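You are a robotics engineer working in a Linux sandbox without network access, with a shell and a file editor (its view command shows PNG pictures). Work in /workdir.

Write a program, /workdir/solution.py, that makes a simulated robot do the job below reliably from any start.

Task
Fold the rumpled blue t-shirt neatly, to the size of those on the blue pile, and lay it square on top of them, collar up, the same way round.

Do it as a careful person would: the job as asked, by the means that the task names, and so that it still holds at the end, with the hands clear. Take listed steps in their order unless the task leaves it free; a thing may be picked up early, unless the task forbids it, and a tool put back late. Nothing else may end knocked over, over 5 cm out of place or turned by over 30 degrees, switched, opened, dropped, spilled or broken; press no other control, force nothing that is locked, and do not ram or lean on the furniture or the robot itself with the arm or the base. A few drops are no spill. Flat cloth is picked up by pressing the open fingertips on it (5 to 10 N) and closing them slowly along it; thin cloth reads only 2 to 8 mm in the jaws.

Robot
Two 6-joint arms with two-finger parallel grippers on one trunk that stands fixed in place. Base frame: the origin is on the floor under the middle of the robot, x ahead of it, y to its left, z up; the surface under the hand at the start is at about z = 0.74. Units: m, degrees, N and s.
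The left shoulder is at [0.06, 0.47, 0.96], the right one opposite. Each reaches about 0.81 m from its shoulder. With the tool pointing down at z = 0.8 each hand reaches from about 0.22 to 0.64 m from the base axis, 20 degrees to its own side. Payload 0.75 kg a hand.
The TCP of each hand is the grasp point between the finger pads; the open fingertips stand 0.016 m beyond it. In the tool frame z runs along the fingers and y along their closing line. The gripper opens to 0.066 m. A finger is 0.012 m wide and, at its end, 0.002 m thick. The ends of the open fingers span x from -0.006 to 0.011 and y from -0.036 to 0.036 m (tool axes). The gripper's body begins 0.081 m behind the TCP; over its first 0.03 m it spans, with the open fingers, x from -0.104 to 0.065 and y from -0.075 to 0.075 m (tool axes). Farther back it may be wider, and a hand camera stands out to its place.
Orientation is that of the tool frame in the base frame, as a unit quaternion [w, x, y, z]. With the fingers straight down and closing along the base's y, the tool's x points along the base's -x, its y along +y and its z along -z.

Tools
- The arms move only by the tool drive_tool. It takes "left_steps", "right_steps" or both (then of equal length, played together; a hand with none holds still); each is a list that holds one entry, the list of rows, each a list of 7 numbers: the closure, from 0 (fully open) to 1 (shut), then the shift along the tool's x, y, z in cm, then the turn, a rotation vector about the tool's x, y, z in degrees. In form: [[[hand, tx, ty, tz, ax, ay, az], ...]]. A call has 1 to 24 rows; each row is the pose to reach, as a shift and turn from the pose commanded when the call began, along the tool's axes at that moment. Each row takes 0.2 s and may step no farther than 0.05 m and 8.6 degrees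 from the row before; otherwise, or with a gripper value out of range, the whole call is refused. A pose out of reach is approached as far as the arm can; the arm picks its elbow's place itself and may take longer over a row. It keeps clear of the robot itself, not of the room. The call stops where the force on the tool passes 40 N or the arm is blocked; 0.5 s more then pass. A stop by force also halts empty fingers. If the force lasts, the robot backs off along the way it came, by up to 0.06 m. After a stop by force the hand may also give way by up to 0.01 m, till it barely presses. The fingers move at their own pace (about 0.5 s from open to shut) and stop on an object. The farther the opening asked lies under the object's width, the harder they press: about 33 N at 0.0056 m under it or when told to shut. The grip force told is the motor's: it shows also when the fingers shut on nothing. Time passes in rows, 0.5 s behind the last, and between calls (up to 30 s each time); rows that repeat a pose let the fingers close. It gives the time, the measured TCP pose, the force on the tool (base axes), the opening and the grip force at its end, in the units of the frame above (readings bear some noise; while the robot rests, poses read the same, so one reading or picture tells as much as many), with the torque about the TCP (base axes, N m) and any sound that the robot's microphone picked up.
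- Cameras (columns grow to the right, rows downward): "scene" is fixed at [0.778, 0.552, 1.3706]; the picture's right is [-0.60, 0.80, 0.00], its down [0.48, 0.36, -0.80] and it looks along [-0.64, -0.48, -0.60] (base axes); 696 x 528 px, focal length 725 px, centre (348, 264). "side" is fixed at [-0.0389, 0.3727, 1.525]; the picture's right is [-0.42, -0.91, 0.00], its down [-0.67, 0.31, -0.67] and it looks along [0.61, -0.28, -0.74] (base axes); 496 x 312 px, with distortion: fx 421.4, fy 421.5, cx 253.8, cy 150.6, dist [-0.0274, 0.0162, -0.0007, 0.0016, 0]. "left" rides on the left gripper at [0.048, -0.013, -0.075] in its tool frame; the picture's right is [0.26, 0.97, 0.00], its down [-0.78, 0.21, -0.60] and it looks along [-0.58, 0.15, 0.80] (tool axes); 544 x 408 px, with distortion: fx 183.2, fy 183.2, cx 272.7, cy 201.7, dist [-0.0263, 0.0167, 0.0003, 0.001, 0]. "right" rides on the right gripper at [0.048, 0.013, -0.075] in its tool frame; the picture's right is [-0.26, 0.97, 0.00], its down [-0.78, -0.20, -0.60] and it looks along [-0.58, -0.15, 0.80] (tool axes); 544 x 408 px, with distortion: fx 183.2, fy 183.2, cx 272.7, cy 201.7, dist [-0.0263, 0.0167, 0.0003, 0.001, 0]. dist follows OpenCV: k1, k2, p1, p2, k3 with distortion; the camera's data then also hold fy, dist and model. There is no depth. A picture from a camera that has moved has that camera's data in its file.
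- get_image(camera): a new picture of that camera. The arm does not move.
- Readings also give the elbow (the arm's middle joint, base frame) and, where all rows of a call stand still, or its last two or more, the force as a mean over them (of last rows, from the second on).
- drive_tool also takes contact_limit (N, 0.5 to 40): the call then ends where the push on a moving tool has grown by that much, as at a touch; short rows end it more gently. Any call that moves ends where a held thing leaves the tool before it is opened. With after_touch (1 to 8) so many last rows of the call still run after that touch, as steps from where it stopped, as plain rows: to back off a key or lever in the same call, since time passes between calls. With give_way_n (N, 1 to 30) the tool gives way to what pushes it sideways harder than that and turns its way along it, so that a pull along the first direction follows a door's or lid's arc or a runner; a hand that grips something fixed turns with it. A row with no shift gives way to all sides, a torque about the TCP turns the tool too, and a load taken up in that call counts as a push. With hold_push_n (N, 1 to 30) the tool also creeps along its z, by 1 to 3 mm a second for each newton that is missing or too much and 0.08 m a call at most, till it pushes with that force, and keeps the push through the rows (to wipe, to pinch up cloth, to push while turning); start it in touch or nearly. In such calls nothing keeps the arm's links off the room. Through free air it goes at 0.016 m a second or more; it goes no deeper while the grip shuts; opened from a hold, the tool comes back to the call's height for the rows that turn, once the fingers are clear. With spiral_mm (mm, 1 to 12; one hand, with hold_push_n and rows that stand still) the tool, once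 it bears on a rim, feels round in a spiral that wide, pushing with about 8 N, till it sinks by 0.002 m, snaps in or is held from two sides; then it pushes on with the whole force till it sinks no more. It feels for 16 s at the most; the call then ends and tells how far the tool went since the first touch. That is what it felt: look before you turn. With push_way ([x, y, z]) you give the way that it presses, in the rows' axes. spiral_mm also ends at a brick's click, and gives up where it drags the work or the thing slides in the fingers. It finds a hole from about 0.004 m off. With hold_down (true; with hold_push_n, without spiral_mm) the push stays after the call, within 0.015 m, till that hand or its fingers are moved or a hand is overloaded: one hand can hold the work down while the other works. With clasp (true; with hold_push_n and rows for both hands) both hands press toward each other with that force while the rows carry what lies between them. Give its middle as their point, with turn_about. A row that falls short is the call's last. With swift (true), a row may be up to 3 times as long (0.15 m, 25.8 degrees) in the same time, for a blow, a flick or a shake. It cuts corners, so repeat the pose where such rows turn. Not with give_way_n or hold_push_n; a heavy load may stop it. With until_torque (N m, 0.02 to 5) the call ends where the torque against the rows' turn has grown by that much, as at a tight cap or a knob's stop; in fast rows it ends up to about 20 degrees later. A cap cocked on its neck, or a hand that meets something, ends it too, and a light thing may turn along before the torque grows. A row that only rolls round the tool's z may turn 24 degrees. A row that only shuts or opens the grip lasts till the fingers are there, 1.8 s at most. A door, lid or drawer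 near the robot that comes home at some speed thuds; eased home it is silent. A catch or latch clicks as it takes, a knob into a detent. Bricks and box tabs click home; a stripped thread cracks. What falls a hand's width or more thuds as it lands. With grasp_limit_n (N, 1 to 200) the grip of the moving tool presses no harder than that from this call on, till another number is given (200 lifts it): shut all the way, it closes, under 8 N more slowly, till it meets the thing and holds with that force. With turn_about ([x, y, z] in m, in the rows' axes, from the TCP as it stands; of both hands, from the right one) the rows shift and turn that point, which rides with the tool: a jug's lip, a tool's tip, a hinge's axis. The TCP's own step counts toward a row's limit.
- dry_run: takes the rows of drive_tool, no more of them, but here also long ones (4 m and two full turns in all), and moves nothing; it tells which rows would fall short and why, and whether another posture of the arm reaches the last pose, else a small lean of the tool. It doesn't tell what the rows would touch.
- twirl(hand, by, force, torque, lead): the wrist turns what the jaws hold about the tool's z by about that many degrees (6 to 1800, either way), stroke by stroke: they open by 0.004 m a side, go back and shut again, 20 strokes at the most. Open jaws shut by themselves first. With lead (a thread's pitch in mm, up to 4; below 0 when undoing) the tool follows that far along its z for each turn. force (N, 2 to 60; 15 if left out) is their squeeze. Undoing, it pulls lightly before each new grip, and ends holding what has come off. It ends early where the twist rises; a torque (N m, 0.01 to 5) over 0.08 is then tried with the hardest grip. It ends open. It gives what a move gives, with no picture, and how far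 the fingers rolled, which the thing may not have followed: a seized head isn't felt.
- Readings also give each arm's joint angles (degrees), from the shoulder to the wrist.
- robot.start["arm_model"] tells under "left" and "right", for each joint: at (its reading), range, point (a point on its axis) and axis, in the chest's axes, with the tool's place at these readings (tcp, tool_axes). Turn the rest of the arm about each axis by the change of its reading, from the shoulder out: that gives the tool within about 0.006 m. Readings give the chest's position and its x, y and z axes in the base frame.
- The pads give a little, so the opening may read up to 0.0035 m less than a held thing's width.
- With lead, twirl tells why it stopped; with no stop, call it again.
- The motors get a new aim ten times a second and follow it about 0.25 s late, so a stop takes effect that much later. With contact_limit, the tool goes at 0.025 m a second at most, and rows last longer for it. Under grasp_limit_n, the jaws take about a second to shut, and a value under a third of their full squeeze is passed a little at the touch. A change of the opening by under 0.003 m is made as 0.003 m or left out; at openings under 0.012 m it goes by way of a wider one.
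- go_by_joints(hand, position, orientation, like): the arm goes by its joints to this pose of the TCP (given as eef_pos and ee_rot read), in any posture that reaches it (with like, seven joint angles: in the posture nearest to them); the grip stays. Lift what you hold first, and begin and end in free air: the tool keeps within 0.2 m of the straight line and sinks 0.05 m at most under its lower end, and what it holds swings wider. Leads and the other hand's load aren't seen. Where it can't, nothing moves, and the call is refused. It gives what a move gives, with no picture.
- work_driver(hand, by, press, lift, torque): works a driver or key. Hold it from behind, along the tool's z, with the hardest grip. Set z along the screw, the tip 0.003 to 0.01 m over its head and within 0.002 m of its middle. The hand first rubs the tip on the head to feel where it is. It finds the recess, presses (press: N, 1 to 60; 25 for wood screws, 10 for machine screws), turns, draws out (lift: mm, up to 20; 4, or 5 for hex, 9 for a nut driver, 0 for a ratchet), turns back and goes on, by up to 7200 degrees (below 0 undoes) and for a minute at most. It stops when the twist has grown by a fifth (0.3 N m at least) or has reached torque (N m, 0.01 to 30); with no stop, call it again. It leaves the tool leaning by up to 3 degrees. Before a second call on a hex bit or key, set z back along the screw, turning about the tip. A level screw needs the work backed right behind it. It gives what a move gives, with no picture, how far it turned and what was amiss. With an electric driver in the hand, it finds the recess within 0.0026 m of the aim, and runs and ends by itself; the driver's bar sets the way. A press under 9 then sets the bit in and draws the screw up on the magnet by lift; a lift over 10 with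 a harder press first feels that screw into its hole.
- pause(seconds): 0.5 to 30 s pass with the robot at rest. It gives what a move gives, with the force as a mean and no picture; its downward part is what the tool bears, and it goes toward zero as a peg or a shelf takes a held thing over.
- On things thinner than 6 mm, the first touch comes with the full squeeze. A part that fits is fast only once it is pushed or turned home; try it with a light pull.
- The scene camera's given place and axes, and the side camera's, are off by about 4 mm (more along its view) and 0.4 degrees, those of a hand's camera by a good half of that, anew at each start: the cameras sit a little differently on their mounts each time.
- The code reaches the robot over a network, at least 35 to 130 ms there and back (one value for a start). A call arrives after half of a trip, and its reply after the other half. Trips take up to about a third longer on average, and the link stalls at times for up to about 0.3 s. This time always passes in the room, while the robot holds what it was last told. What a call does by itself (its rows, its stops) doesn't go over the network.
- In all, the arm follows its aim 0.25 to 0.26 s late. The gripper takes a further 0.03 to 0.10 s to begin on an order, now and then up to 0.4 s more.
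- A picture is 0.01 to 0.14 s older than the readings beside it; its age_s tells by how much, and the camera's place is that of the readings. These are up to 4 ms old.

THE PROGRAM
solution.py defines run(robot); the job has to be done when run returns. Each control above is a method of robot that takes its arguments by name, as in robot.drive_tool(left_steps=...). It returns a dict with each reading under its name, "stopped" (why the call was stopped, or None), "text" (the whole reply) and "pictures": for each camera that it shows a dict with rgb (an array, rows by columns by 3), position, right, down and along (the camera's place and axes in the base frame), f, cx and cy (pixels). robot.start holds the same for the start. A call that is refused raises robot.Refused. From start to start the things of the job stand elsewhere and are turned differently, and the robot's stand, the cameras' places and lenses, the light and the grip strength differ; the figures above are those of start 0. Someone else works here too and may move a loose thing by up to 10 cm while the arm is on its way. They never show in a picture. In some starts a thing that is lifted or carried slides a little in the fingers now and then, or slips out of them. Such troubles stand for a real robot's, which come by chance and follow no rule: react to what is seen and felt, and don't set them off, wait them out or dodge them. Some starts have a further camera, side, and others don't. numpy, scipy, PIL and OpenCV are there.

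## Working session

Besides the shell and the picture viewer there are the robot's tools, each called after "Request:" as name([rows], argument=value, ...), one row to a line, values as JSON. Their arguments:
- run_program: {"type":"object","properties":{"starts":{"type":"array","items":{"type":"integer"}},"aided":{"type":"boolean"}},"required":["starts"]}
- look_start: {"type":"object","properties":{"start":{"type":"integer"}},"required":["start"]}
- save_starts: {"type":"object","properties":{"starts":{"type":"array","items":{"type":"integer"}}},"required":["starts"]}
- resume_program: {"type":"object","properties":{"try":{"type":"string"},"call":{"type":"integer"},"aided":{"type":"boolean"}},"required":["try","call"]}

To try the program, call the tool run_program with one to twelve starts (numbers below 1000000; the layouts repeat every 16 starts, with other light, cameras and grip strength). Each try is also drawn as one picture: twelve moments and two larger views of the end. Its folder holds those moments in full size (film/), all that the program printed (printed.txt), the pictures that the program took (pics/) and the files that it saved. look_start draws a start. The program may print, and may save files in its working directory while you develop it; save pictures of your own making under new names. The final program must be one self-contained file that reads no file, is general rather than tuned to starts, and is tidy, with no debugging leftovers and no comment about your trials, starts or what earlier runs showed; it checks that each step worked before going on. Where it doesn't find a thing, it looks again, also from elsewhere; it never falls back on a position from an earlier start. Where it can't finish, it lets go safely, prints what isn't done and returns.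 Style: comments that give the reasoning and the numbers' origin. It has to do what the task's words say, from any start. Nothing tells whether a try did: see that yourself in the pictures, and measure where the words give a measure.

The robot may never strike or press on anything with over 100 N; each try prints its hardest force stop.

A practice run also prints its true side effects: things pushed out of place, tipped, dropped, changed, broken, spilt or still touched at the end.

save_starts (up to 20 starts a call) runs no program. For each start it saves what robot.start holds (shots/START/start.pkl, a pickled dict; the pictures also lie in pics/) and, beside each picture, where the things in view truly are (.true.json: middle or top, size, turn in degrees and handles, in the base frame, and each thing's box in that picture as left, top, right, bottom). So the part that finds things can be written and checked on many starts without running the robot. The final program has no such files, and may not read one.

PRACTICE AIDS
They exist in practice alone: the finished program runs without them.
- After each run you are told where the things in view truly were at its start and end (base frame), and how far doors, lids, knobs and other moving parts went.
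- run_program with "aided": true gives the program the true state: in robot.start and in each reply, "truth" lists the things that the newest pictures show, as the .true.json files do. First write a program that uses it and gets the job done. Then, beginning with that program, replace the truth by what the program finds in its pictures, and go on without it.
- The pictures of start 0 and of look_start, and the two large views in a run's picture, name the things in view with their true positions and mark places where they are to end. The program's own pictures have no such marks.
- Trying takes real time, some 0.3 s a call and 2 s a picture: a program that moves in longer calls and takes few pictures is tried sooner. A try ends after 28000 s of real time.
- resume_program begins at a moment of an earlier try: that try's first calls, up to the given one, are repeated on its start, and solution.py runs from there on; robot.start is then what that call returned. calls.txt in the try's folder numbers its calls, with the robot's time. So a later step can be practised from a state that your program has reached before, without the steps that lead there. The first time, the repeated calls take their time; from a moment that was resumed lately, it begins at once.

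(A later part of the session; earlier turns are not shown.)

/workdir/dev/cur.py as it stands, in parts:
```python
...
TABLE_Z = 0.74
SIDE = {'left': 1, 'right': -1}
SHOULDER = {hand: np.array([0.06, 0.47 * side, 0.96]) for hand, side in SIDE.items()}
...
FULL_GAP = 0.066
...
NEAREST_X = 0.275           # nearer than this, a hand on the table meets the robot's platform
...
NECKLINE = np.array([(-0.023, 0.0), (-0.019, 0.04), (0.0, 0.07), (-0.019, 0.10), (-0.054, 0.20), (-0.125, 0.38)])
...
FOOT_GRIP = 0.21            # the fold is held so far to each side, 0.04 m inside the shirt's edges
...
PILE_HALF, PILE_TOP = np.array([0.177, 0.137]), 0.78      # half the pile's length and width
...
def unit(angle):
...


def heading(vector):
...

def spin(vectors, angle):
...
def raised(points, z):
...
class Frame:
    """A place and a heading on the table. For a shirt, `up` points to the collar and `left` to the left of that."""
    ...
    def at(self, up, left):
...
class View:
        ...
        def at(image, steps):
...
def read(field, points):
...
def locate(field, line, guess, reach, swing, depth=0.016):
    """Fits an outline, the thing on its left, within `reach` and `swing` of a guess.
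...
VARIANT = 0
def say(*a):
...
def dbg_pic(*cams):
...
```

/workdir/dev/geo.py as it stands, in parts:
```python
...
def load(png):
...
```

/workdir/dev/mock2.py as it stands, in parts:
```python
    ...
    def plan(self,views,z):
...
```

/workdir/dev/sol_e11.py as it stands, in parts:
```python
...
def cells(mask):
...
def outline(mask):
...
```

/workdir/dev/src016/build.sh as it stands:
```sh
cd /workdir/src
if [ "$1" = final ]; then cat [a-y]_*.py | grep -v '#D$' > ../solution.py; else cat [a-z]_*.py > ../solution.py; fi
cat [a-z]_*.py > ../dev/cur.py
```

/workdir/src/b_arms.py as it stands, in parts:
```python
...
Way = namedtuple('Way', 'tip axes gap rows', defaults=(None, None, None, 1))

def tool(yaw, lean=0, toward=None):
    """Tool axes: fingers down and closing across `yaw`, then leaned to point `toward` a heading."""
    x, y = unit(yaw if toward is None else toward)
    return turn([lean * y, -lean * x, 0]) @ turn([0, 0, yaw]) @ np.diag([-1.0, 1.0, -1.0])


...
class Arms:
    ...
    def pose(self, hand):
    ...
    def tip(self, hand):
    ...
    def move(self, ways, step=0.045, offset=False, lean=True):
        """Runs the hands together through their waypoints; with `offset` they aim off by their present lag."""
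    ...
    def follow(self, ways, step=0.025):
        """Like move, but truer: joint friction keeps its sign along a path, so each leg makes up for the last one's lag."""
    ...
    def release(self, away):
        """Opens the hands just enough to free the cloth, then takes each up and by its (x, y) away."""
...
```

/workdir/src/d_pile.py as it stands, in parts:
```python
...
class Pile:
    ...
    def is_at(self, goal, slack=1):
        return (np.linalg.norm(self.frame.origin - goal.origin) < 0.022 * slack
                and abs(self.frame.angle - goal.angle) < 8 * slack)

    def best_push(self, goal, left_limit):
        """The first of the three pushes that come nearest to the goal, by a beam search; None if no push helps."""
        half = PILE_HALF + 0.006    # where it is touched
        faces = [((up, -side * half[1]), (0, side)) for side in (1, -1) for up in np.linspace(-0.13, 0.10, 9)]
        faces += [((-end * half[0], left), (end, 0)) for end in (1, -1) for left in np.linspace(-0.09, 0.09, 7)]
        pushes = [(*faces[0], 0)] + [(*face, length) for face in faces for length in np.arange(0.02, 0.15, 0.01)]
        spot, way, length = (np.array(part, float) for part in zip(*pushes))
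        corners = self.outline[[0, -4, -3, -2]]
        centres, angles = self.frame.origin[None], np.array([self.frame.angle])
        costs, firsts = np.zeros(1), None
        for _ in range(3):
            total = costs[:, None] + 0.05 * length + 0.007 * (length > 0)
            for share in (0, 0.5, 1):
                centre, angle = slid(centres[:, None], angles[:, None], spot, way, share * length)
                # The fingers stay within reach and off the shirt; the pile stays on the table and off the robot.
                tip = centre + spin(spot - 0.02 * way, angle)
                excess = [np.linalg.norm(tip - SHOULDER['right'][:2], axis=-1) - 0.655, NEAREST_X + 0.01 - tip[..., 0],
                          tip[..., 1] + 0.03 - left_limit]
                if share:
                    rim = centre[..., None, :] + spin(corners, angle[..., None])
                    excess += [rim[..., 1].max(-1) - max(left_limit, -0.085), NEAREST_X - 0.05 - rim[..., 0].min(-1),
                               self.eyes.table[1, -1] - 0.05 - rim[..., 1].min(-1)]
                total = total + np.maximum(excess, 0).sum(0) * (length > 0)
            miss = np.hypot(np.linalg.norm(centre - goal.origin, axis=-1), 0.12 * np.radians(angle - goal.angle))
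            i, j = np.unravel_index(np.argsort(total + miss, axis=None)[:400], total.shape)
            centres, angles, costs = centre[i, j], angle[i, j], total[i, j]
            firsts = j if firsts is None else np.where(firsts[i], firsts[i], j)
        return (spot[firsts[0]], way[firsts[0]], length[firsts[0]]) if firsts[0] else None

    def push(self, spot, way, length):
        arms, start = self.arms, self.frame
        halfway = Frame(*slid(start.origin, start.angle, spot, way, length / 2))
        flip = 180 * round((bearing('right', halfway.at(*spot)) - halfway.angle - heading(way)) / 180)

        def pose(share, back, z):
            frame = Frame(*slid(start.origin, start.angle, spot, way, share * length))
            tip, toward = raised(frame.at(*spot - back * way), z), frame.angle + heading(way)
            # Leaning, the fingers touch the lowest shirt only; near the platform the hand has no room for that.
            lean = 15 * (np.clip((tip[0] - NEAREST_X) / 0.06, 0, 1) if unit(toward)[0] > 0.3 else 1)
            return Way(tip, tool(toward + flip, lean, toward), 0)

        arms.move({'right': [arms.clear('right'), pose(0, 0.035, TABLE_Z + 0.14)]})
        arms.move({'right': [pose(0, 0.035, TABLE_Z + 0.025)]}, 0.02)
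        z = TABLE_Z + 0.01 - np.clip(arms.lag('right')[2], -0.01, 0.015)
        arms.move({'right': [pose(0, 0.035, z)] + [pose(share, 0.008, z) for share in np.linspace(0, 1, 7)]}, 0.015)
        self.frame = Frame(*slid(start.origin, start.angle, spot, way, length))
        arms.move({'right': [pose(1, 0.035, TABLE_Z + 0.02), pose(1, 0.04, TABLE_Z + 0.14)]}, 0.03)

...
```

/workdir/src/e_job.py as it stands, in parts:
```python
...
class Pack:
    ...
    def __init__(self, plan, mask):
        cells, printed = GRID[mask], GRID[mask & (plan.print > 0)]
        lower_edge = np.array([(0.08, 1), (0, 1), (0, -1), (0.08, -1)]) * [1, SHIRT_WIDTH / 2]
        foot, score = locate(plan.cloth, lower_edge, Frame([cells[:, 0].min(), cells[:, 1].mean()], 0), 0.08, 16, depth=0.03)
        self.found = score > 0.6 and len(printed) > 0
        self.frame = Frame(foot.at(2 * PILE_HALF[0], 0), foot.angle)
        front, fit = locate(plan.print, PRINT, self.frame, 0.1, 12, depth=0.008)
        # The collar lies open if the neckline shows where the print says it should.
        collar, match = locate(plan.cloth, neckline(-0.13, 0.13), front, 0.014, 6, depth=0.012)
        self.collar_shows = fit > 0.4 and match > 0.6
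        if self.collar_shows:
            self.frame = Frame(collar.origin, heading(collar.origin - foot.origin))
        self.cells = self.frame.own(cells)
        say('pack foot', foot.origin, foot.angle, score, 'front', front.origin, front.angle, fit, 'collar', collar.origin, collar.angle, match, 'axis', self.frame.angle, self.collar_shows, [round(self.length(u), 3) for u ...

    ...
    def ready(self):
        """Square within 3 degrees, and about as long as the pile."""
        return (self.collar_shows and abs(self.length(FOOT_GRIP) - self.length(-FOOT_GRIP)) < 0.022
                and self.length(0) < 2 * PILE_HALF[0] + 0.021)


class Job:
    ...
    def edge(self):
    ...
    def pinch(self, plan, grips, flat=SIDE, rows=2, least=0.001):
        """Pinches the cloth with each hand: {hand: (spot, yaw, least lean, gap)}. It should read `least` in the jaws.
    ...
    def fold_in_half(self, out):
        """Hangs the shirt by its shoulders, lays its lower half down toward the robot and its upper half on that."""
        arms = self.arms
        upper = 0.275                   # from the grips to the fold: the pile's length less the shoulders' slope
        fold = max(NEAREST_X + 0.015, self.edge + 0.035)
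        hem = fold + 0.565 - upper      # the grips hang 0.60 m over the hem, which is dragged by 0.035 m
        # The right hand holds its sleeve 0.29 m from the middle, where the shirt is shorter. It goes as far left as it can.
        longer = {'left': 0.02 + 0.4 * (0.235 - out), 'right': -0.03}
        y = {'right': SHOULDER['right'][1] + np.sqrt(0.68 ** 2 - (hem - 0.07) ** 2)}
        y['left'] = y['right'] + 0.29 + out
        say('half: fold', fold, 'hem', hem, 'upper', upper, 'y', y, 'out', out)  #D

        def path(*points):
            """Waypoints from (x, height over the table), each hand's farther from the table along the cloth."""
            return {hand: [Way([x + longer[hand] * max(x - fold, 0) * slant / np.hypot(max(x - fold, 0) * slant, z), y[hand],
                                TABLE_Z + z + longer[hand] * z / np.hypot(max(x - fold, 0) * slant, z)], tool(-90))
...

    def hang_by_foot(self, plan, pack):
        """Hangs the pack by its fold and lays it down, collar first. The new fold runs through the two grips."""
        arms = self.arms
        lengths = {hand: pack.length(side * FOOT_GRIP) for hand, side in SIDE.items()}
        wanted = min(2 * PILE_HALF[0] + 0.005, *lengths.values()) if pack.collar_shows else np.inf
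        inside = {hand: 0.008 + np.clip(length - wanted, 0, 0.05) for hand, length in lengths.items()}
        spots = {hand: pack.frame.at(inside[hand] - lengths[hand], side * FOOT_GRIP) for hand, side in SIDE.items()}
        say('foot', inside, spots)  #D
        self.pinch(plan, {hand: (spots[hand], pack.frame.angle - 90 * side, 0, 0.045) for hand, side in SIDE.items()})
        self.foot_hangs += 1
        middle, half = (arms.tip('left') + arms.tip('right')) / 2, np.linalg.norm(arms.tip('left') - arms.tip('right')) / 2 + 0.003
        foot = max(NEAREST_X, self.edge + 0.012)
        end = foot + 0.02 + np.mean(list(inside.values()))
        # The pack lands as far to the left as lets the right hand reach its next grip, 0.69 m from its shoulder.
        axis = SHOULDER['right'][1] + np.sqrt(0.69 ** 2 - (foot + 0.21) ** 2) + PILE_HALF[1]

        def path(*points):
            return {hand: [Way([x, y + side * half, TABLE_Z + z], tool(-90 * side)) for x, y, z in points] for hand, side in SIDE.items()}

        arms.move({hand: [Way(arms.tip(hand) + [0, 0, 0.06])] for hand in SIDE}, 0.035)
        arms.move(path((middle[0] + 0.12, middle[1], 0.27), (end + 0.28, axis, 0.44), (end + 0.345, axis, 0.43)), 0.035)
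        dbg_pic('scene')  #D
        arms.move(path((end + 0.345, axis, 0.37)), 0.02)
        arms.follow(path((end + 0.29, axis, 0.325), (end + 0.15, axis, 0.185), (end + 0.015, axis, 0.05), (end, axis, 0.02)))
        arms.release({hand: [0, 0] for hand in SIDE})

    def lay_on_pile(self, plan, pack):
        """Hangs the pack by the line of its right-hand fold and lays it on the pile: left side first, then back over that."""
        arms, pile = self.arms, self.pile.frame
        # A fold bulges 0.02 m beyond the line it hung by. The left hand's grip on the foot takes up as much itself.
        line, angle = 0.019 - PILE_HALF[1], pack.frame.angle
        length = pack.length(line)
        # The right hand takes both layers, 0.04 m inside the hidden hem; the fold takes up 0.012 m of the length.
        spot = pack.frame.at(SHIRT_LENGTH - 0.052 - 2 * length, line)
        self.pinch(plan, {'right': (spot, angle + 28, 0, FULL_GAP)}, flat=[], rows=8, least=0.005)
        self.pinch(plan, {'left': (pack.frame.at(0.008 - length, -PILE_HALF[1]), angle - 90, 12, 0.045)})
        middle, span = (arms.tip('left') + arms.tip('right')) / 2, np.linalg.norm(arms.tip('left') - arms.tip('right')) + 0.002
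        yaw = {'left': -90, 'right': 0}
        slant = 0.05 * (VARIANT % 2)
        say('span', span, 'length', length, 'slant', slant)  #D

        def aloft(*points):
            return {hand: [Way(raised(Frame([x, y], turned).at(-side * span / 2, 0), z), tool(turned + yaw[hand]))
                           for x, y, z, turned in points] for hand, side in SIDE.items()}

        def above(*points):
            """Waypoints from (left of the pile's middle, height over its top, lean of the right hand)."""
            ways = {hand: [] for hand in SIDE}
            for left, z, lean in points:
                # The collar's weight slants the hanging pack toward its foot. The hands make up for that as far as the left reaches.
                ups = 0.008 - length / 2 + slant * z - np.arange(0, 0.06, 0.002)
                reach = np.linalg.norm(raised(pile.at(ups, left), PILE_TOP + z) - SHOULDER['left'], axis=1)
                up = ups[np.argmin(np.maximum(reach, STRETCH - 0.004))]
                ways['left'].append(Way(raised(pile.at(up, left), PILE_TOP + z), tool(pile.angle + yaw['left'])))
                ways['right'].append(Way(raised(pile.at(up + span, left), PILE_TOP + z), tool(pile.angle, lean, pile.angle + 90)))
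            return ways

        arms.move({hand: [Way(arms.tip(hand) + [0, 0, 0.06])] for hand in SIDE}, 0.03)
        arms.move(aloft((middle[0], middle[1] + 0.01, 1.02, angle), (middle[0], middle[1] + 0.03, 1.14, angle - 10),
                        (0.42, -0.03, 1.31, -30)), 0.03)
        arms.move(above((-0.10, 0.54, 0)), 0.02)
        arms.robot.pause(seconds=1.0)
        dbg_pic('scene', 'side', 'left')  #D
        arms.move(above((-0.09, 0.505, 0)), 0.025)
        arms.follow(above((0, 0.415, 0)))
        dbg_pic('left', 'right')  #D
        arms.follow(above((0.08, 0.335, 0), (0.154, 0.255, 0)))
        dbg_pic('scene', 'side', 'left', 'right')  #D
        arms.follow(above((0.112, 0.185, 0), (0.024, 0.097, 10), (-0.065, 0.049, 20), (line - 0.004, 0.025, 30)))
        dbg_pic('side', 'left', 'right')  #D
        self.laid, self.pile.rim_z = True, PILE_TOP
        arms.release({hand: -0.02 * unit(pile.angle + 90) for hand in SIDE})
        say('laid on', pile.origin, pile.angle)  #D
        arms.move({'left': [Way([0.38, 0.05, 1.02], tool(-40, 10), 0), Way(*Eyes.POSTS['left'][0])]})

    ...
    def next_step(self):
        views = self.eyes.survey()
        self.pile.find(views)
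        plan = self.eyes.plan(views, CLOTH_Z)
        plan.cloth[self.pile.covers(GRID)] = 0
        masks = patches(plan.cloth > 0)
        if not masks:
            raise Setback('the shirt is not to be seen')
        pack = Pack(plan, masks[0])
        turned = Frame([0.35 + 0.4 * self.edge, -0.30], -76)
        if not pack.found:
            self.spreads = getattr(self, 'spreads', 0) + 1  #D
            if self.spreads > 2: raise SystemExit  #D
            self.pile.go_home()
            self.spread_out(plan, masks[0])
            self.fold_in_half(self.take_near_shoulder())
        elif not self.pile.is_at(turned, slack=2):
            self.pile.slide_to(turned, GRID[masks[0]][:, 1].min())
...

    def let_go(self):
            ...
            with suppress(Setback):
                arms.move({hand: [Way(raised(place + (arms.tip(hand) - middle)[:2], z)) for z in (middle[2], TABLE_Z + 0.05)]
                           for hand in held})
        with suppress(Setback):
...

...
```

```bash
cd /workdir; S=310,312,314,315,316,318 python dev/ptrace.py 017 2>&1 | grep -v "pack foot" | sed -E 's/upper.lower in my frame//; s/array//g' | cut -c1-130 | awk '!seen[$0]++ || /push/' | head -120; python - <<'E'
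import pickle
print(pickle.load(open('/workdir/shots/0/start.pkl','rb'))['arm_model']['left']['range'])
E
grep -A4 "^push" runs/017_start305/dbg.txt | sed -n 18,40p | cut -c1-150; grep -E "^\[(7[0-9]|8[0-9]) push" -A1 runs/017_start305/dbg.txt | head -40 | cut -c1-140
```

```text
017 s310
  mine [ 0.461 -0.339] 1.0 0.90  
  mine [ 0.461 -0.339] 1.0 0.89  
       push ( ([0.071, 0.143]),  ([ 0., -1.]), 0.07999999999999999) 
  mine [ 0.448 -0.415] -18.8 0.80   (([ 0.002, -0.003]), -0.2) (([0.014, 0.003]), -1.2)
       push ( ([-0.101, -0.143]),  ([0., 1.]), 0.06999999999999999) 
  mine [ 0.484 -0.361] -43.5 0.88   (([ 0.004, -0.002]), -0.5) (([ 0.009, -0.005]), 0.5)
       push ( ([ 0.183, -0.09 ]),  ([-1., 0.]), 0.07999999999999999) 
  mine [ 0.444 -0.286] -64.2 0.86   (([ 0.004, -0.001]), -0.8) (([ 0.011, -0.011]), 0.2)
  mine [ 0.446 -0.286] -64.2 0.86   (([ 0.003, -0.003]), -0.8)
  mine [ 0.444 -0.286] -64.2 0.75   (([ 0.004, -0.001]), -0.8)
  mine [ 0.443 -0.285] -64.2 0.76   (([ 0.005, -0.   ]), -0.8)
       push ( ([ 0.071, -0.143]),  ([0., 1.]), 0.06) 
  mine [ 0.48  -0.249] -48.0 0.77   (([ 0.014, -0.003]), 1.0) (([ 0.019, -0.008]), 2.0)
       push ( ([-0.183, -0.03 ]),  ([1., 0.]), 0.02) 
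  mine [ 0.487 -0.257] -45.6 0.76   (([ 0.012, -0.002]), 0.6) (([ 0.015, -0.006]), 0.6)
       push ( ([-0.13 , 0.143]),  ([ 0., -1.]), 0.09) 
  mine [ 0.454 -0.343] 5.1 0.47   (([0.011, 0.003]), -5.1) (([0.023, 0.016]), -18.1)
017 s312
  mine [ 0.458 -0.348] 1.5 0.80  
       push ( ([0.1 , 0.143]),  ([ 0., -1.]), 0.06) 
  mine [ 0.457 -0.398] -18.0 0.59   (([-0.001, -0.003]), -2.0) (([0.015, 0.01 ]), -0.0)
       push ( ([-0.101, -0.143]),  ([0., 1.]), 0.09) 
  mine [ 0.5  -0.33] -52.1 0.85   (([0.   , 0.004]), -0.9) (([0.009, 0.005]), 4.1)
       push ( ([0.014, 0.143]),  ([ 0., -1.]), 0.039999999999999994) 
  mine [ 0.46  -0.364] -56.3 0.80   (([-0.001,  0.006]), 0.3) (([0.007, 0.006]), 4.3)
       push ( ([ 0.183, -0.09 ]),  ([-1., 0.]), 0.06) 
  mine [ 0.448 -0.312] -71.4 0.84   (([-0.002,  0.003]), -0.6) (([ 0.009, -0.001]), 3.4)
  mine [ 0.448 -0.312] -71.4 0.84   (([-0.002,  0.003]), -0.6)
  mine [ 0.446 -0.313] -71.9 0.78   (([-0.003,  0.005]), -0.1)
       push ( ([ 0.1 , -0.143]),  ([0., 1.]), 0.07999999999999999) 
  mine [ 0.5   -0.267] -41.6 0.70   (([0.005, 0.003]), -0.4) (([ 0.015, -0.002]), -0.4)
       push ( ([0.183, 0.06 ]),  ([-1., 0.]), 0.02) 
  mine [ 0.473 -0.25 ] -37.4 0.66   (([0.007, 0.003]), -1.6) (([ 0.017, -0.001]), -1.6)
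       push ( ([-0.183, 0.09 ]),  ([1., 0.]), 0.02) 
  mine [ 0.483 -0.259] -42.5 0.69   (([0.005, 0.003]), -0.5) (([ 0.01, -0.  ]), 1.5)
       push ( ([-0.13 , 0.143]),  ([ 0., -1.]), 0.09) 
  mine [ 0.454 -0.342] -0.2 0.58   (([ 0.009, -0.001]), 0.2) (([0.022, 0.   ]), -0.8)
017 s314
  mine [ 0.508 -0.347] 1.5 0.81  
       push ( ([ 0.183, -0.09 ]),  ([-1., 0.]), 0.06999999999999999) 
  mine [ 0.441 -0.324] -18.2 0.76   (([-0.001,  0.005]), -0.8) (([0.015, 0.003]), -1.8)
       push ( ([-0.183, 0.09 ]),  ([1., 0.]), 0.07999999999999999) 
  mine [ 0.506 -0.365] -43.3 0.78   (([0.003, 0.007]), -0.7) (([ 0.002, -0.001]), 1.3)
       push ( ([ 0.183, -0.09 ]),  ([-1., 0.]), 0.07999999999999999) 
  mine [ 0.472 -0.301] -65.0 0.72   (([0.002, 0.006]), -2.0) (([ 0.003, -0.009]), 1.0)
       push ( ([0.1 , 0.143]),  ([ 0., -1.]), 0.03) 
  mine [ 0.437 -0.312] -78.7 0.80   (([0.001, 0.004]), -1.3) (([0.01 , 0.001]), 3.7)
       push ( ([ 0.043, -0.143]),  ([0., 1.]), 0.03) 
  mine [ 0.455 -0.307] -74.3 0.76   (([-0.001,  0.005]), -0.7) (([ 0.009, -0.006]), 2.3)
  mine [ 0.455 -0.307] -74.3 0.77   (([-0.001,  0.005]), -0.7)
  mine [ 0.455 -0.307] -74.3 0.71   (([-0.001,  0.005]), -0.7)
  mine [ 0.455 -0.307] -74.3 0.67   (([-0.001,  0.005]), -0.7)
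       push ( ([ 0.1 , -0.143]),  ([0., 1.]), 0.10999999999999999) 
  mine [ 0.526 -0.241] -34.7 0.64   (([0.007, 0.004]), 0.7) (([0.013, 0.001]), 2.7)
       push ( ([-0.13 , 0.143]),  ([ 0., -1.]), 0.07999999999999999) 
  mine [ 0.504 -0.319] 5.5 0.65   (([ 0.008, -0.001]), 1.5) (([0.018, 0.004]), -0.5)
       push ( ([0.043, 0.143]),  ([ 0., -1.]), 0.03) 
  mine [ 0.506 -0.339] 1.5 0.65   (([ 0.007, -0.004]), 0.5) (([0.019, 0.001]), -0.5)
017 s315
  mine [ 0.461 -0.34 ] 1.5 0.89  
  mine [ 0.461 -0.34 ] 1.0 0.88  
       push ( ([0.1 , 0.143]),  ([ 0., -1.]), 0.06) 
  mine [ 0.448 -0.4  ] -21.0 0.83   (([ 0.001, -0.003]), -0.0) (([0.015, 0.005]), -1.0)
       push ( ([-0.101, -0.143]),  ([0., 1.]), 0.09) 
  mine [ 0.499 -0.332] -52.6 0.89   (([ 0.005, -0.002]), -0.4) (([ 0.013, -0.008]), 1.6)
       push ( ([ 0.183, -0.06 ]),  ([-1., 0.]), 0.049999999999999996) 
  mine [ 0.468 -0.278] -65.9 0.88   (([ 0.004, -0.002]), -0.1) (([ 0.014, -0.011]), 1.9)
       push ( ([0.071, 0.143]),  ([ 0., -1.]), 0.03) 
  mine [ 0.433 -0.288] -75.7 0.89   (([ 0.004, -0.001]), -0.3) (([ 0.019, -0.002]), 2.7)
  mine [ 0.433 -0.288] -75.7 0.89   (([ 0.004, -0.001]), -0.3)
  mine [ 0.433 -0.288] -75.7 0.77   (([ 0.004, -0.001]), -0.3)
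  mine [ 0.433 -0.288] -75.7 0.78   (([ 0.004, -0.001]), -0.3)
       push ( ([ 0.1 , -0.143]),  ([0., 1.]), 0.06999999999999999) 
  mine [ 0.476 -0.253] -48.9 0.70   (([0.013, 0.   ]), 0.9) (([ 0.024, -0.003]), 0.9)
       push ( ([ 0.1 , -0.143]),  ([0., 1.]), 0.02) 
  mine [ 0.485 -0.244] -43.0 0.70   (([ 0.013, -0.001]), 0.0) (([ 0.023, -0.003]), 0.0)
       push ( ([-0.183, 0.03 ]),  ([1., 0.]), 0.02) 
  mine [ 0.491 -0.25 ] -44.4 0.72   (([ 0.013, -0.002]), 0.4) (([ 0.018, -0.003]), 1.4)
       push ( ([-0.13 , 0.143]),  ([ 0., -1.]), 0.09) 
  mine [ 0.457 -0.335] 1.9 0.54   (([ 0.011, -0.005]), 0.1) (([ 0.025, -0.003]), -1.9)
017 s316
  mine [ 0.504 -0.347] 1.5 0.83  
       push ( ([-0.13 , -0.143]),  ([0., 1.]), 0.049999999999999996) 
  mine [ 0.515 -0.299] -20.4 0.88   (([0.006, 0.007]), 0.4) (([0.016, 0.006]), -1.6)
       push ( ([0.071, 0.143]),  ([ 0., -1.]), 0.09999999999999999) 
  mine [ 0.455 -0.399] -45.8 0.76   (([0.003, 0.006]), 0.8) (([0.01 , 0.009]), -1.2)
       push ( ([-0.015, -0.143]),  ([0., 1.]), 0.06) 
  mine [ 0.489 -0.372] -51.3 0.86   (([0.003, 0.008]), 0.3) (([0.009, 0.002]), 0.3)
       push ( ([ 0.183, -0.09 ]),  ([-1., 0.]), 0.06999999999999999) 
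  mine [ 0.471 -0.316] -69.0 0.84   (([-0.001,  0.007]), -0.0) (([ 0.008, -0.003]), -1.0)
  mine [ 0.471 -0.316] -69.0 0.85  
  mine [ 0.471 -0.316] -69.0 0.78  
  mine [ 0.471 -0.316] -69.0 0.79  
       push ( ([ 0.1 , -0.143]),  ([0., 1.]), 0.06999999999999999) 
  mine [ 0.515 -0.275] -46.1 0.77   (([0.009, 0.008]), 1.1) (([0.013, 0.004]), 0.1)
       push ( ([ 0.071, -0.143]),  ([0., 1.]), 0.03) 
  mine [ 0.528 -0.262] -40.7 0.78   (([0.008, 0.007]), 1.7) (([0.013, 0.005]), 0.7)
       push ( ([-0.13 , 0.143]),  ([ 0., -1.]), 0.09) 
  mine [ 0.503 -0.339] 1.5 0.65   (([ 0.011, -0.001]), 1.5) (([ 0.024, -0.001]), -2.5)
017 s318
  mine [ 0.507 -0.344] 1.0 0.88  
       push ( ([ 0.183, -0.09 ]),  ([-1., 0.]), 0.06999999999999999) 
  mine [ 0.434 -0.32 ] -19.2 0.77   (([0.001, 0.003]), -0.8) (([0.016, 0.001]), -2.8)
       push ( ([-0.183, 0.09 ]),  ([1., 0.]), 0.07999999999999999) 
  mine [ 0.495 -0.352] -45.3 0.85   (([0.006, 0.003]), -1.7) (([ 0.006, -0.004]), 1.3)
       push ( ([-0.183, 0. ]),  ([1., 0.]), 0.02) 
  mine [ 0.498 -0.355] -45.3 0.84   (([0.006, 0.003]), -1.7) (([ 0.004, -0.004]), 1.3)
       push ( ([ 0.183, -0.09 ]),  ([-1., 0.]), 0.06999999999999999) 
  mine [ 0.494 -0.348] -46.3 0.86  
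       push ( ([-0.183, 0. ]),  ([1., 0.]), 0.02) 
  mine [ 0.498 -0.352] -46.3 0.83   (([0.006, 0.004]), -1.7) (([ 0.004, -0.003]), 2.3)
       push ( ([ 0.183, -0.09 ]),  ([-1., 0.]), 0.06) 
  mine [ 0.474 -0.302] -62.5 0.79   (([0.004, 0.004]), -1.5) (([ 0.006, -0.011]), 2.5)
       push ( ([0.1 , 0.143]),  ([ 0., -1.]), 0.03) 
  mine [ 0.439 -0.317] -76.2 0.86   (([0.002, 0.004]), -0.8) (([ 0.009, -0.004]), 5.2)
       push ( ([ 0.014, -0.143]),  ([0., 1.]), 0.03) 
  mine [ 0.454 -0.311] -75.6 0.82   (([0.003, 0.004]), -0.4) (([ 0.01 , -0.006]), 4.6)
  mine [ 0.454 -0.311] -75.6 0.83  
  mine [ 0.454 -0.311] -75.1 0.73  
[[-175.0, 175.0], [-104.0, 70.0], [0.0, 0.0], [2.0, 178.0], [-175.0, 175.0], [-105.0, 126.0], [-175.0, 175.0]]
--
push (array([-0.183,  0.   ]), array([1., 0.]), 0.02) goal [ 0.467 -0.3  ] -76.0 limit -0.126
[79 push t=130.1 real=1331]  
    r [ 0.337 -0.209  0.881] off [ 0. -1.  1.] F[3. 2. 5.] w0.0 
[80 push t=131.9 real=1333]  
    r [ 0.336 -0.208  0.765] off [-1.  0. -0.] F[2. 2. 3.] w0.0 
--
push (array([-0.183,  0.   ]), array([1., 0.]), 0.02) goal [ 0.467 -0.3  ] -76.0 limit -0.126
[87 push t=143.4 real=1352]  
    r [ 0.339 -0.213  0.881] off [ 1. -1.  1.] F[1. 3. 3.] w0.0 
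[88 push t=145.3 real=1354]  
    r [ 0.338 -0.213  0.765] off [-1.  0. -0.] F[1. 3. 4.] w0.0 
--
push (array([-0.183,  0.   ]), array([1., 0.]), 0.02) goal [ 0.467 -0.3  ] -76.0 limit -0.126
[95 push t=156.7 real=1373]  
    r [ 0.341 -0.213  0.88 ] off [ 1. -2.  0.] F[2. 1. 4.] w0.0 
[96 push t=158.5 real=1375]  
    r [ 0.338 -0.211  0.764] off [-2. -0. -1.] F[3. 3. 4.] w0.0 
--
push (array([-0.183,  0.   ]), array([1., 0.]), 0.02) goal [ 0.467 -0.3  ] -76.0 limit -0.126
[103 push t=170.0 real=1394]  
    r [ 0.343 -0.214  0.879] off [ 1. -1. -1.] F[2. 0. 4.] w0.0 
[104 push t=171.8 real=1396]  
[71 push t=116.7 real=1312]  
    r [ 0.369 -0.167  0.88 ] off [-1. -2.  0.] F[2. 1. 4.] w0.0 
[72 push t=118.5 real=1314]  
    r [ 0.369 -0.167  0.765] off [-2. -1. -0.] F[3. 3. 3.] w0.0 
[73 push t=120.9 real=1317]  
    r [ 0.412 -0.191  0.746] off [-7. -0. -4.] F[-10.  -6.   3.] w0.0 
[74 push t=122.8 real=1320]  
    r [ 0.393 -0.172  0.858] off [ -5.  -5. -22.] F[-1. -2. -6.] w0.0 
--
[79 push t=130.1 real=1331]  
    r [ 0.337 -0.209  0.881] off [ 0. -1.  1.] F[3. 2. 5.] w0.0 
[80 push t=131.9 real=1333]  
    r [ 0.336 -0.208  0.765] off [-1.  0. -0.] F[2. 2. 3.] w0.0 
[81 push t=134.4 real=1338]  
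    r [ 0.368 -0.24   0.748] off [-3.  1. -2.] F[-1.  4.  3.] w0.0 
[82 push t=136.2 real=1340]  
    r [ 0.342 -0.226  0.863] off [ -5.  -7. -17.] F[-0. -1. -6.] w0.0 
--
[87 push t=143.4 real=1352]  
    r [ 0.339 -0.213  0.881] off [ 1. -1.  1.] F[1. 3. 3.] w0.0 
[88 push t=145.3 real=1354]  
    r [ 0.338 -0.213  0.765] off [-1.  0. -0.] F[1. 3. 4.] w0.0 
[89 push t=147.7 real=1357]  
    r [ 0.367 -0.242  0.748] off [-5.  3. -2.] F[-4.  4.  6.] w0.0 
```

```bash
cd /workdir; cp -r src dev/src017; python - <<'E'
import re
p='src/e_job.py'; s=open(p).read()
def rep(a,b,cnt=1):
    global s
    assert s.count(a)>=1,a
    s=s.replace(a,b)
rep("""        foot, score = locate(plan.cloth, lower_edge, Frame([cells[:, 0].min(), cells[:, 1].mean()], 0), 0.08, 16, depth=0.03)
""","""        foot, score = locate(plan.cloth, lower_edge, Frame(cells.mean(0) - 0.17 * unit(-12), -12), 0.11, 28, depth=0.03)
""")
rep("""        return (self.collar_shows and abs(self.length(FOOT_GRIP) - self.length(-FOOT_GRIP)) < 0.022
                and self.length(0) < 2 * PILE_HALF[0] + 0.021)""","""        return (self.collar_shows and abs(self.length(FOOT_GRIP) - self.length(-FOOT_GRIP)) < 0.022
                and self.length(-PILE_HALF[1]) < 2 * PILE_HALF[0] + 0.013)""")
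rep("upper = 0.275                   #","upper = 0.266                   #")
rep("longer = {'left': 0.02 + 0.4 * (0.235 - out), 'right': -0.03}","longer = {'left': 0.003 + 0.4 * (0.235 - out), 'right': -0.029}")
a=s.index("    def hang_by_foot"); b=s.index("        middle, span = (arms.tip('left')")
s=s[:a]+'''    def hang_by_foot(self, plan, pack):
        """Hangs the pack by its fold and lays it down, collar first. The new fold runs through the two grips."""
        arms = self.arms
        lengths = {hand: pack.length(side * FOOT_GRIP) for hand, side in SIDE.items()}
        wanted = min(2 * PILE_HALF[0] - 0.007, *lengths.values()) if pack.collar_shows else np.inf
        inside = {hand: 0.008 + np.clip(length - wanted, 0, 0.05) for hand, length in lengths.items()}
        spots = {hand: pack.frame.at(inside[hand] - lengths[hand], side * FOOT_GRIP) for hand, side in SIDE.items()}
        say('foot', inside, spots)  #D
        self.pinch(plan, {hand: (spots[hand], pack.frame.angle - 90 * side, 0, 0.045) for hand, side in SIDE.items()})
        self.foot_hangs += 1
        middle, half = (arms.tip('left') + arms.tip('right')) / 2, np.linalg.norm(arms.tip('left') - arms.tip('right')) / 2 + 0.003
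        # The pack lands turned toward the right hand, and as far from the pile as lets that hand reach its shoulder (0.70 m).
        angle = -25
        x = max(NEAREST_X, self.edge) - spin([0, -FOOT_GRIP], angle)[0]
        shoulder = Frame([x, 0], angle).at(0.31, -PILE_HALF[1]) - SHOULDER['right'][:2]
        foot = Frame([x, np.sqrt(0.70 ** 2 - shoulder[0] ** 2) - shoulder[1]], angle)
        end = 0.006 + 0.7 * np.mean(list(inside.values()))

        def held(frame, z):
            return {hand: Way(raised(frame.at(0, side * half), TABLE_Z + z), tool(frame.angle - 90 * side)) for hand, side in SIDE.items()}

        def path(*points):
            return both(held(Frame(foot.at(end + up, 0), angle), z) for up, z in points)

        arms.move({hand: [Way(arms.tip(hand) + [0, 0, 0.06])] for hand in SIDE}, 0.035)
        arms.move(both([held(Frame(middle[:2] + 0.12 * unit(pack.frame.angle), pack.frame.angle), 0.27),
                        *(held(Frame(foot.at(end + up, 0), angle), z) for up, z in ((0.28, 0.44), (0.345, 0.43)))]), 0.035)
        dbg_pic('scene')  #D
        arms.move(path((0.345, 0.37)), 0.02)
        arms.follow(path((0.29, 0.325), (0.15, 0.185), (0.015, 0.05), (0, 0.02)))
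        arms.release({hand: [0, 0] for hand in SIDE})

    def lay_on_pile(self, plan, pack):
        """Hangs the pack by the line of its right-hand fold and lays it on the pile: left side first, then back over that."""
        arms, pile = self.arms, self.pile.frame
        line, angle = -PILE_HALF[1], pack.frame.angle
        length = pack.length(line)
        # The right hand closes square to the shoulder's edge. One finger starts on the table, the other over the hidden hem.
        yaw = {'left': -90, 'right': 70}
        gap = np.clip(0.047 + 2 * (length - 2 * PILE_HALF[0]), 0.047, FULL_GAP) if self.foot_hangs < 2 else FULL_GAP
        if VARIANT % 2: gap = FULL_GAP  #D
        spot = pack.frame.at(np.interp(-line, *NECKLINE.T[::-1]), line) - (gap / 2 - 0.014) * unit(angle + yaw['right'] - 90)
        self.pinch(plan, {'right': (spot, angle + yaw['right'], 0, gap)}, rows=3)
        self.pinch(plan, {'left': (pack.frame.at(0.008 - length, line), angle + yaw['left'], 12, 0.045)})
'''+s[b:]
rep("""        yaw = {'left': -90, 'right': 0}
        slant = 0.05 * (VARIANT % 2)
        say('span', span, 'length', length, 'slant', slant)  #D
""","""        say('span', span, 'length', length, 'gap', gap)  #D
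""")
rep("""                # The collar's weight slants the hanging pack toward its foot. The hands make up for that as far as the left reaches.
                ups = 0.008 - length / 2 + slant * z - np.arange(0, 0.06, 0.002)
""","""                # High over the pile, both hands keep back as far as the left one needs to reach.
                ups = 0.008 - length / 2 - np.arange(0, 0.06, 0.002)
""")
rep("tool(pile.angle, lean, pile.angle + 90)))","tool(pile.angle + yaw['right'], lean, pile.angle + 90)))")
rep("(0.42, -0.03, 1.31, -30)), 0.03)","(0.42, -0.03, 1.31, -45)), 0.03)")
rep("(line - 0.004, 0.025, 30)","(line + 0.015, 0.025, 30)")
rep("""                arms.move({hand: [Way(raised(place + (arms.tip(hand) - middle)[:2], z)) for z in (middle[2], TABLE_Z + 0.05)]
                           for hand in held})""","""                arms.move({hand: [Way(raised(place + (arms.tip(hand) - middle)[:2], z), tool(heading(spin(arms.aim[hand][1][:2, 1], -90))))
                                  for z in (middle[2], TABLE_Z + 0.05)] for hand in held})""")
open(p,'w').write(s)

p='src/b_arms.py'; s=open(p).read()
rep('''def tool(yaw, lean=0''','''def both(stages):
    """Each hand's waypoints, from stages that hold one for each hand."""
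    stages = list(stages)
    return {hand: [stage[hand] for stage in stages] for hand in SIDE}


def tool(yaw, lean=0''')
open(p,'w').write(s)

p='src/d_pile.py'; s=open(p).read()
rep("""        half = PILE_HALF + 0.006    # where it is touched
        faces = [((up, -side * half[1]), (0, side)) for side in (1, -1) for up in np.linspace(-0.13, 0.10, 9)]
        faces += [((-end * half[0], left), (end, 0)) for end in (1, -1) for left in np.linspace(-0.09, 0.09, 7)]
        pushes = [(*faces[0], 0)] + [(*face, length) for face in faces for length in np.arange(0.02, 0.15, 0.01)]
""","""        # The lowest shirt lies 0.007 m nearer to the collar than the outline. Pushes keep off the corners, where fingers slip.
        faces = [((up, -side * PILE_HALF[1]), (0, side)) for side in (1, -1) for up in np.linspace(-0.10, 0.10, 9)]
        faces += [((0.007 - end * PILE_HALF[0], left), (end, 0)) for end in (1, -1) for left in np.linspace(-0.09, 0.09, 7)]
        pushes = [(*faces[0], 0)] + [(*face, length) for face in faces for length in np.arange(0.02, 0.10, 0.01)]
""")
rep("tip = centre + spin(spot - 0.02 * way, angle)","tip = centre + spin(spot - 0.025 * way, angle)")
rep("pose(0, 0.035, TABLE_Z + 0.14)","pose(0, 0.04, TABLE_Z + 0.14)")
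rep("pose(0, 0.035, TABLE_Z + 0.025)","pose(0, 0.04, TABLE_Z + 0.025)")
rep("[pose(0, 0.035, z)]","[pose(0, 0.04, z)]")
rep("[pose(1, 0.035, TABLE_Z + 0.02), pose(1, 0.04, TABLE_Z + 0.14)]","[pose(1, 0.04, TABLE_Z + 0.02), pose(1, 0.045, TABLE_Z + 0.14)]")
rep("abs(self.frame.angle - goal.angle) < 8 * slack)","abs(self.frame.angle - goal.angle) < 7 * slack)")
open(p,'w').write(s)
E
sed -i 's/turned = Frame(\[0.35 + 0.4 \* self.edge, -0.30\], -76)/turned = Frame([0.35 + 0.4 * self.edge, -0.305], -79)/' src/e_job.py
bash src/build.sh; cat dev/mock2.py; cat dev/t5.py
```

```text
import sys,pickle,json,os,numpy as np
src=open('/workdir/dev/mock.py').read(); exec(src[:src.index("EV={}")])
os.makedirs('/tmp/mock',exist_ok=True); os.chdir('/tmp/mock')
for n in sys.argv[1:] or ['0']:
    if os.path.exists('dbg.txt'): os.remove('dbg.txt')
    g={}; argv=sys.argv; exec(compile(open('/workdir/dev/nv.py').read().replace("exec(open('/workdir/dev/cur.py').read())",""),'nv','exec').co_consts and open('/workdir/dev/cur.py').read(),g)
    keep=g['say']; exec(open('/workdir/dev/nv.py').read().replace("exec(open('/workdir/dev/cur.py').read())",""),g); g['say']=keep
    d=g['glob'].glob(f'/workdir/runs/01[23]_start{n}')[0]; L=[x for k,x in g['events'](d) if k=='look']; e=g['E'](); V0=e.group(L[0]); V1=e.group(L[1])
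    GRID,Frame,cv2=g['GRID'],g['Frame'],g['cv2']; S={'stage':0}
    def fill(img,pts): cv2.fillPoly(img,[np.round((pts-g['GRID_ORIGIN'])/0.002)[:,::-1].astype(np.int32)],1)
    class P: pass
    real_plan=g['Eyes'].plan
    def plan(self,views,z):
        job=g['Logged'].job
        if S['stage']==0: return real_plan(self,[v for v in V0 if v.hand in {w.hand for w in views}],z)
        if S['stage']==1: return real_plan(self,V1,z)
        p=P(); p.cloth=-np.ones(GRID.shape[:2],np.float32); p.print=p.cloth.copy(); f=job.pile.frame
        fill(p.cloth,f.at(*job.pile.outline.T)); fill(p.print,f.at(*(g['PRINT']+[0.177,0]).T))
        if not job.laid:
            k=S['pack']; top=g['neckline'](-0.3,0.3); top[:,0]=np.minimum(top[:,0],0 if S['stage']>2 else -0.07)
            fill(p.cloth,k.at(*np.r_[top,[(-0.24,0.3),(-0.24,0.247),(-0.36,0.247),(-0.36,-0.247),(-0.24,-0.247),(-0.24,-0.3)]].T)); fill(p.print,k.at(*g['PRINT'].T))
        return p
    g['Eyes'].plan=plan; g['drift']=lambda *a:(np.zeros(2),1.0); g['calibrate']=lambda v,t,d:t.update(e.table)
    def view(self,hand,white=None):
        v=P(); v.hand=hand; v.wrist=np.eye(3); v.error=np.zeros(3); self.white[hand]=1; return v
    g['Eyes'].view=view
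    def wrap(name,stage,dx=None):
        f=getattr(g['Job'],name)
        def w(self,*a):
            r=f(self,*a); S['stage']=stage
            if dx is not None:
                m=(self.arms.tip('left')+self.arms.tip('right'))/2; S['pack']=Frame([m[0]+dx,m[1]+(0.025 if stage==2 else 0)],0)
            return r
        setattr(g['Job'],name,w)
    wrap('spread_out',1); wrap('fold_in_half',2,0.08); wrap('hang_by_foot',3,0.332)
    m=M(int(n)%16); g['run'](m)
    print(n,'t',round(m.t,1)); print(''.join(l[:170].rstrip()+'\n' for l in open('dbg.txt') if ('!!' in l or 'SETB' in l or (os.environ.get('V') and l[0] not in ' ['))),end='')
exec(open('/workdir/dev/nv.py').read())
np.set_printoptions(precision=3,suppress=True,linewidth=220,legacy='1.25')
for d in dirs(sys.argv[1]):
    t=open(d+'/dbg.txt').read()
    if 'half:' not in t: continue
    L=[g for k,g in events(d) if k=='look' and len(g)>=4 and {'left','right'}<={x[0] for x in g}]; e=E(); e.group(L[0]); print(nm(d))
    for g in L[1:]:
        V=e.group(g); P=Pile(None,e)
        try: P.find(V)
        except Setback: continue
        plan=e.plan(V,CLOTH_Z); plan.cloth[P.covers(GRID)]=0; m=patches(plan.cloth>0)
        if m:
            k=Pack(plan,m[0]); tr=[x for x in g[-1][2].get('truth',[]) if x['name']=='blue t-shirt']
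            print('         ready',k.ready(), tr and k.frame.own(np.array(tr[0]['neck'][:2])))
```

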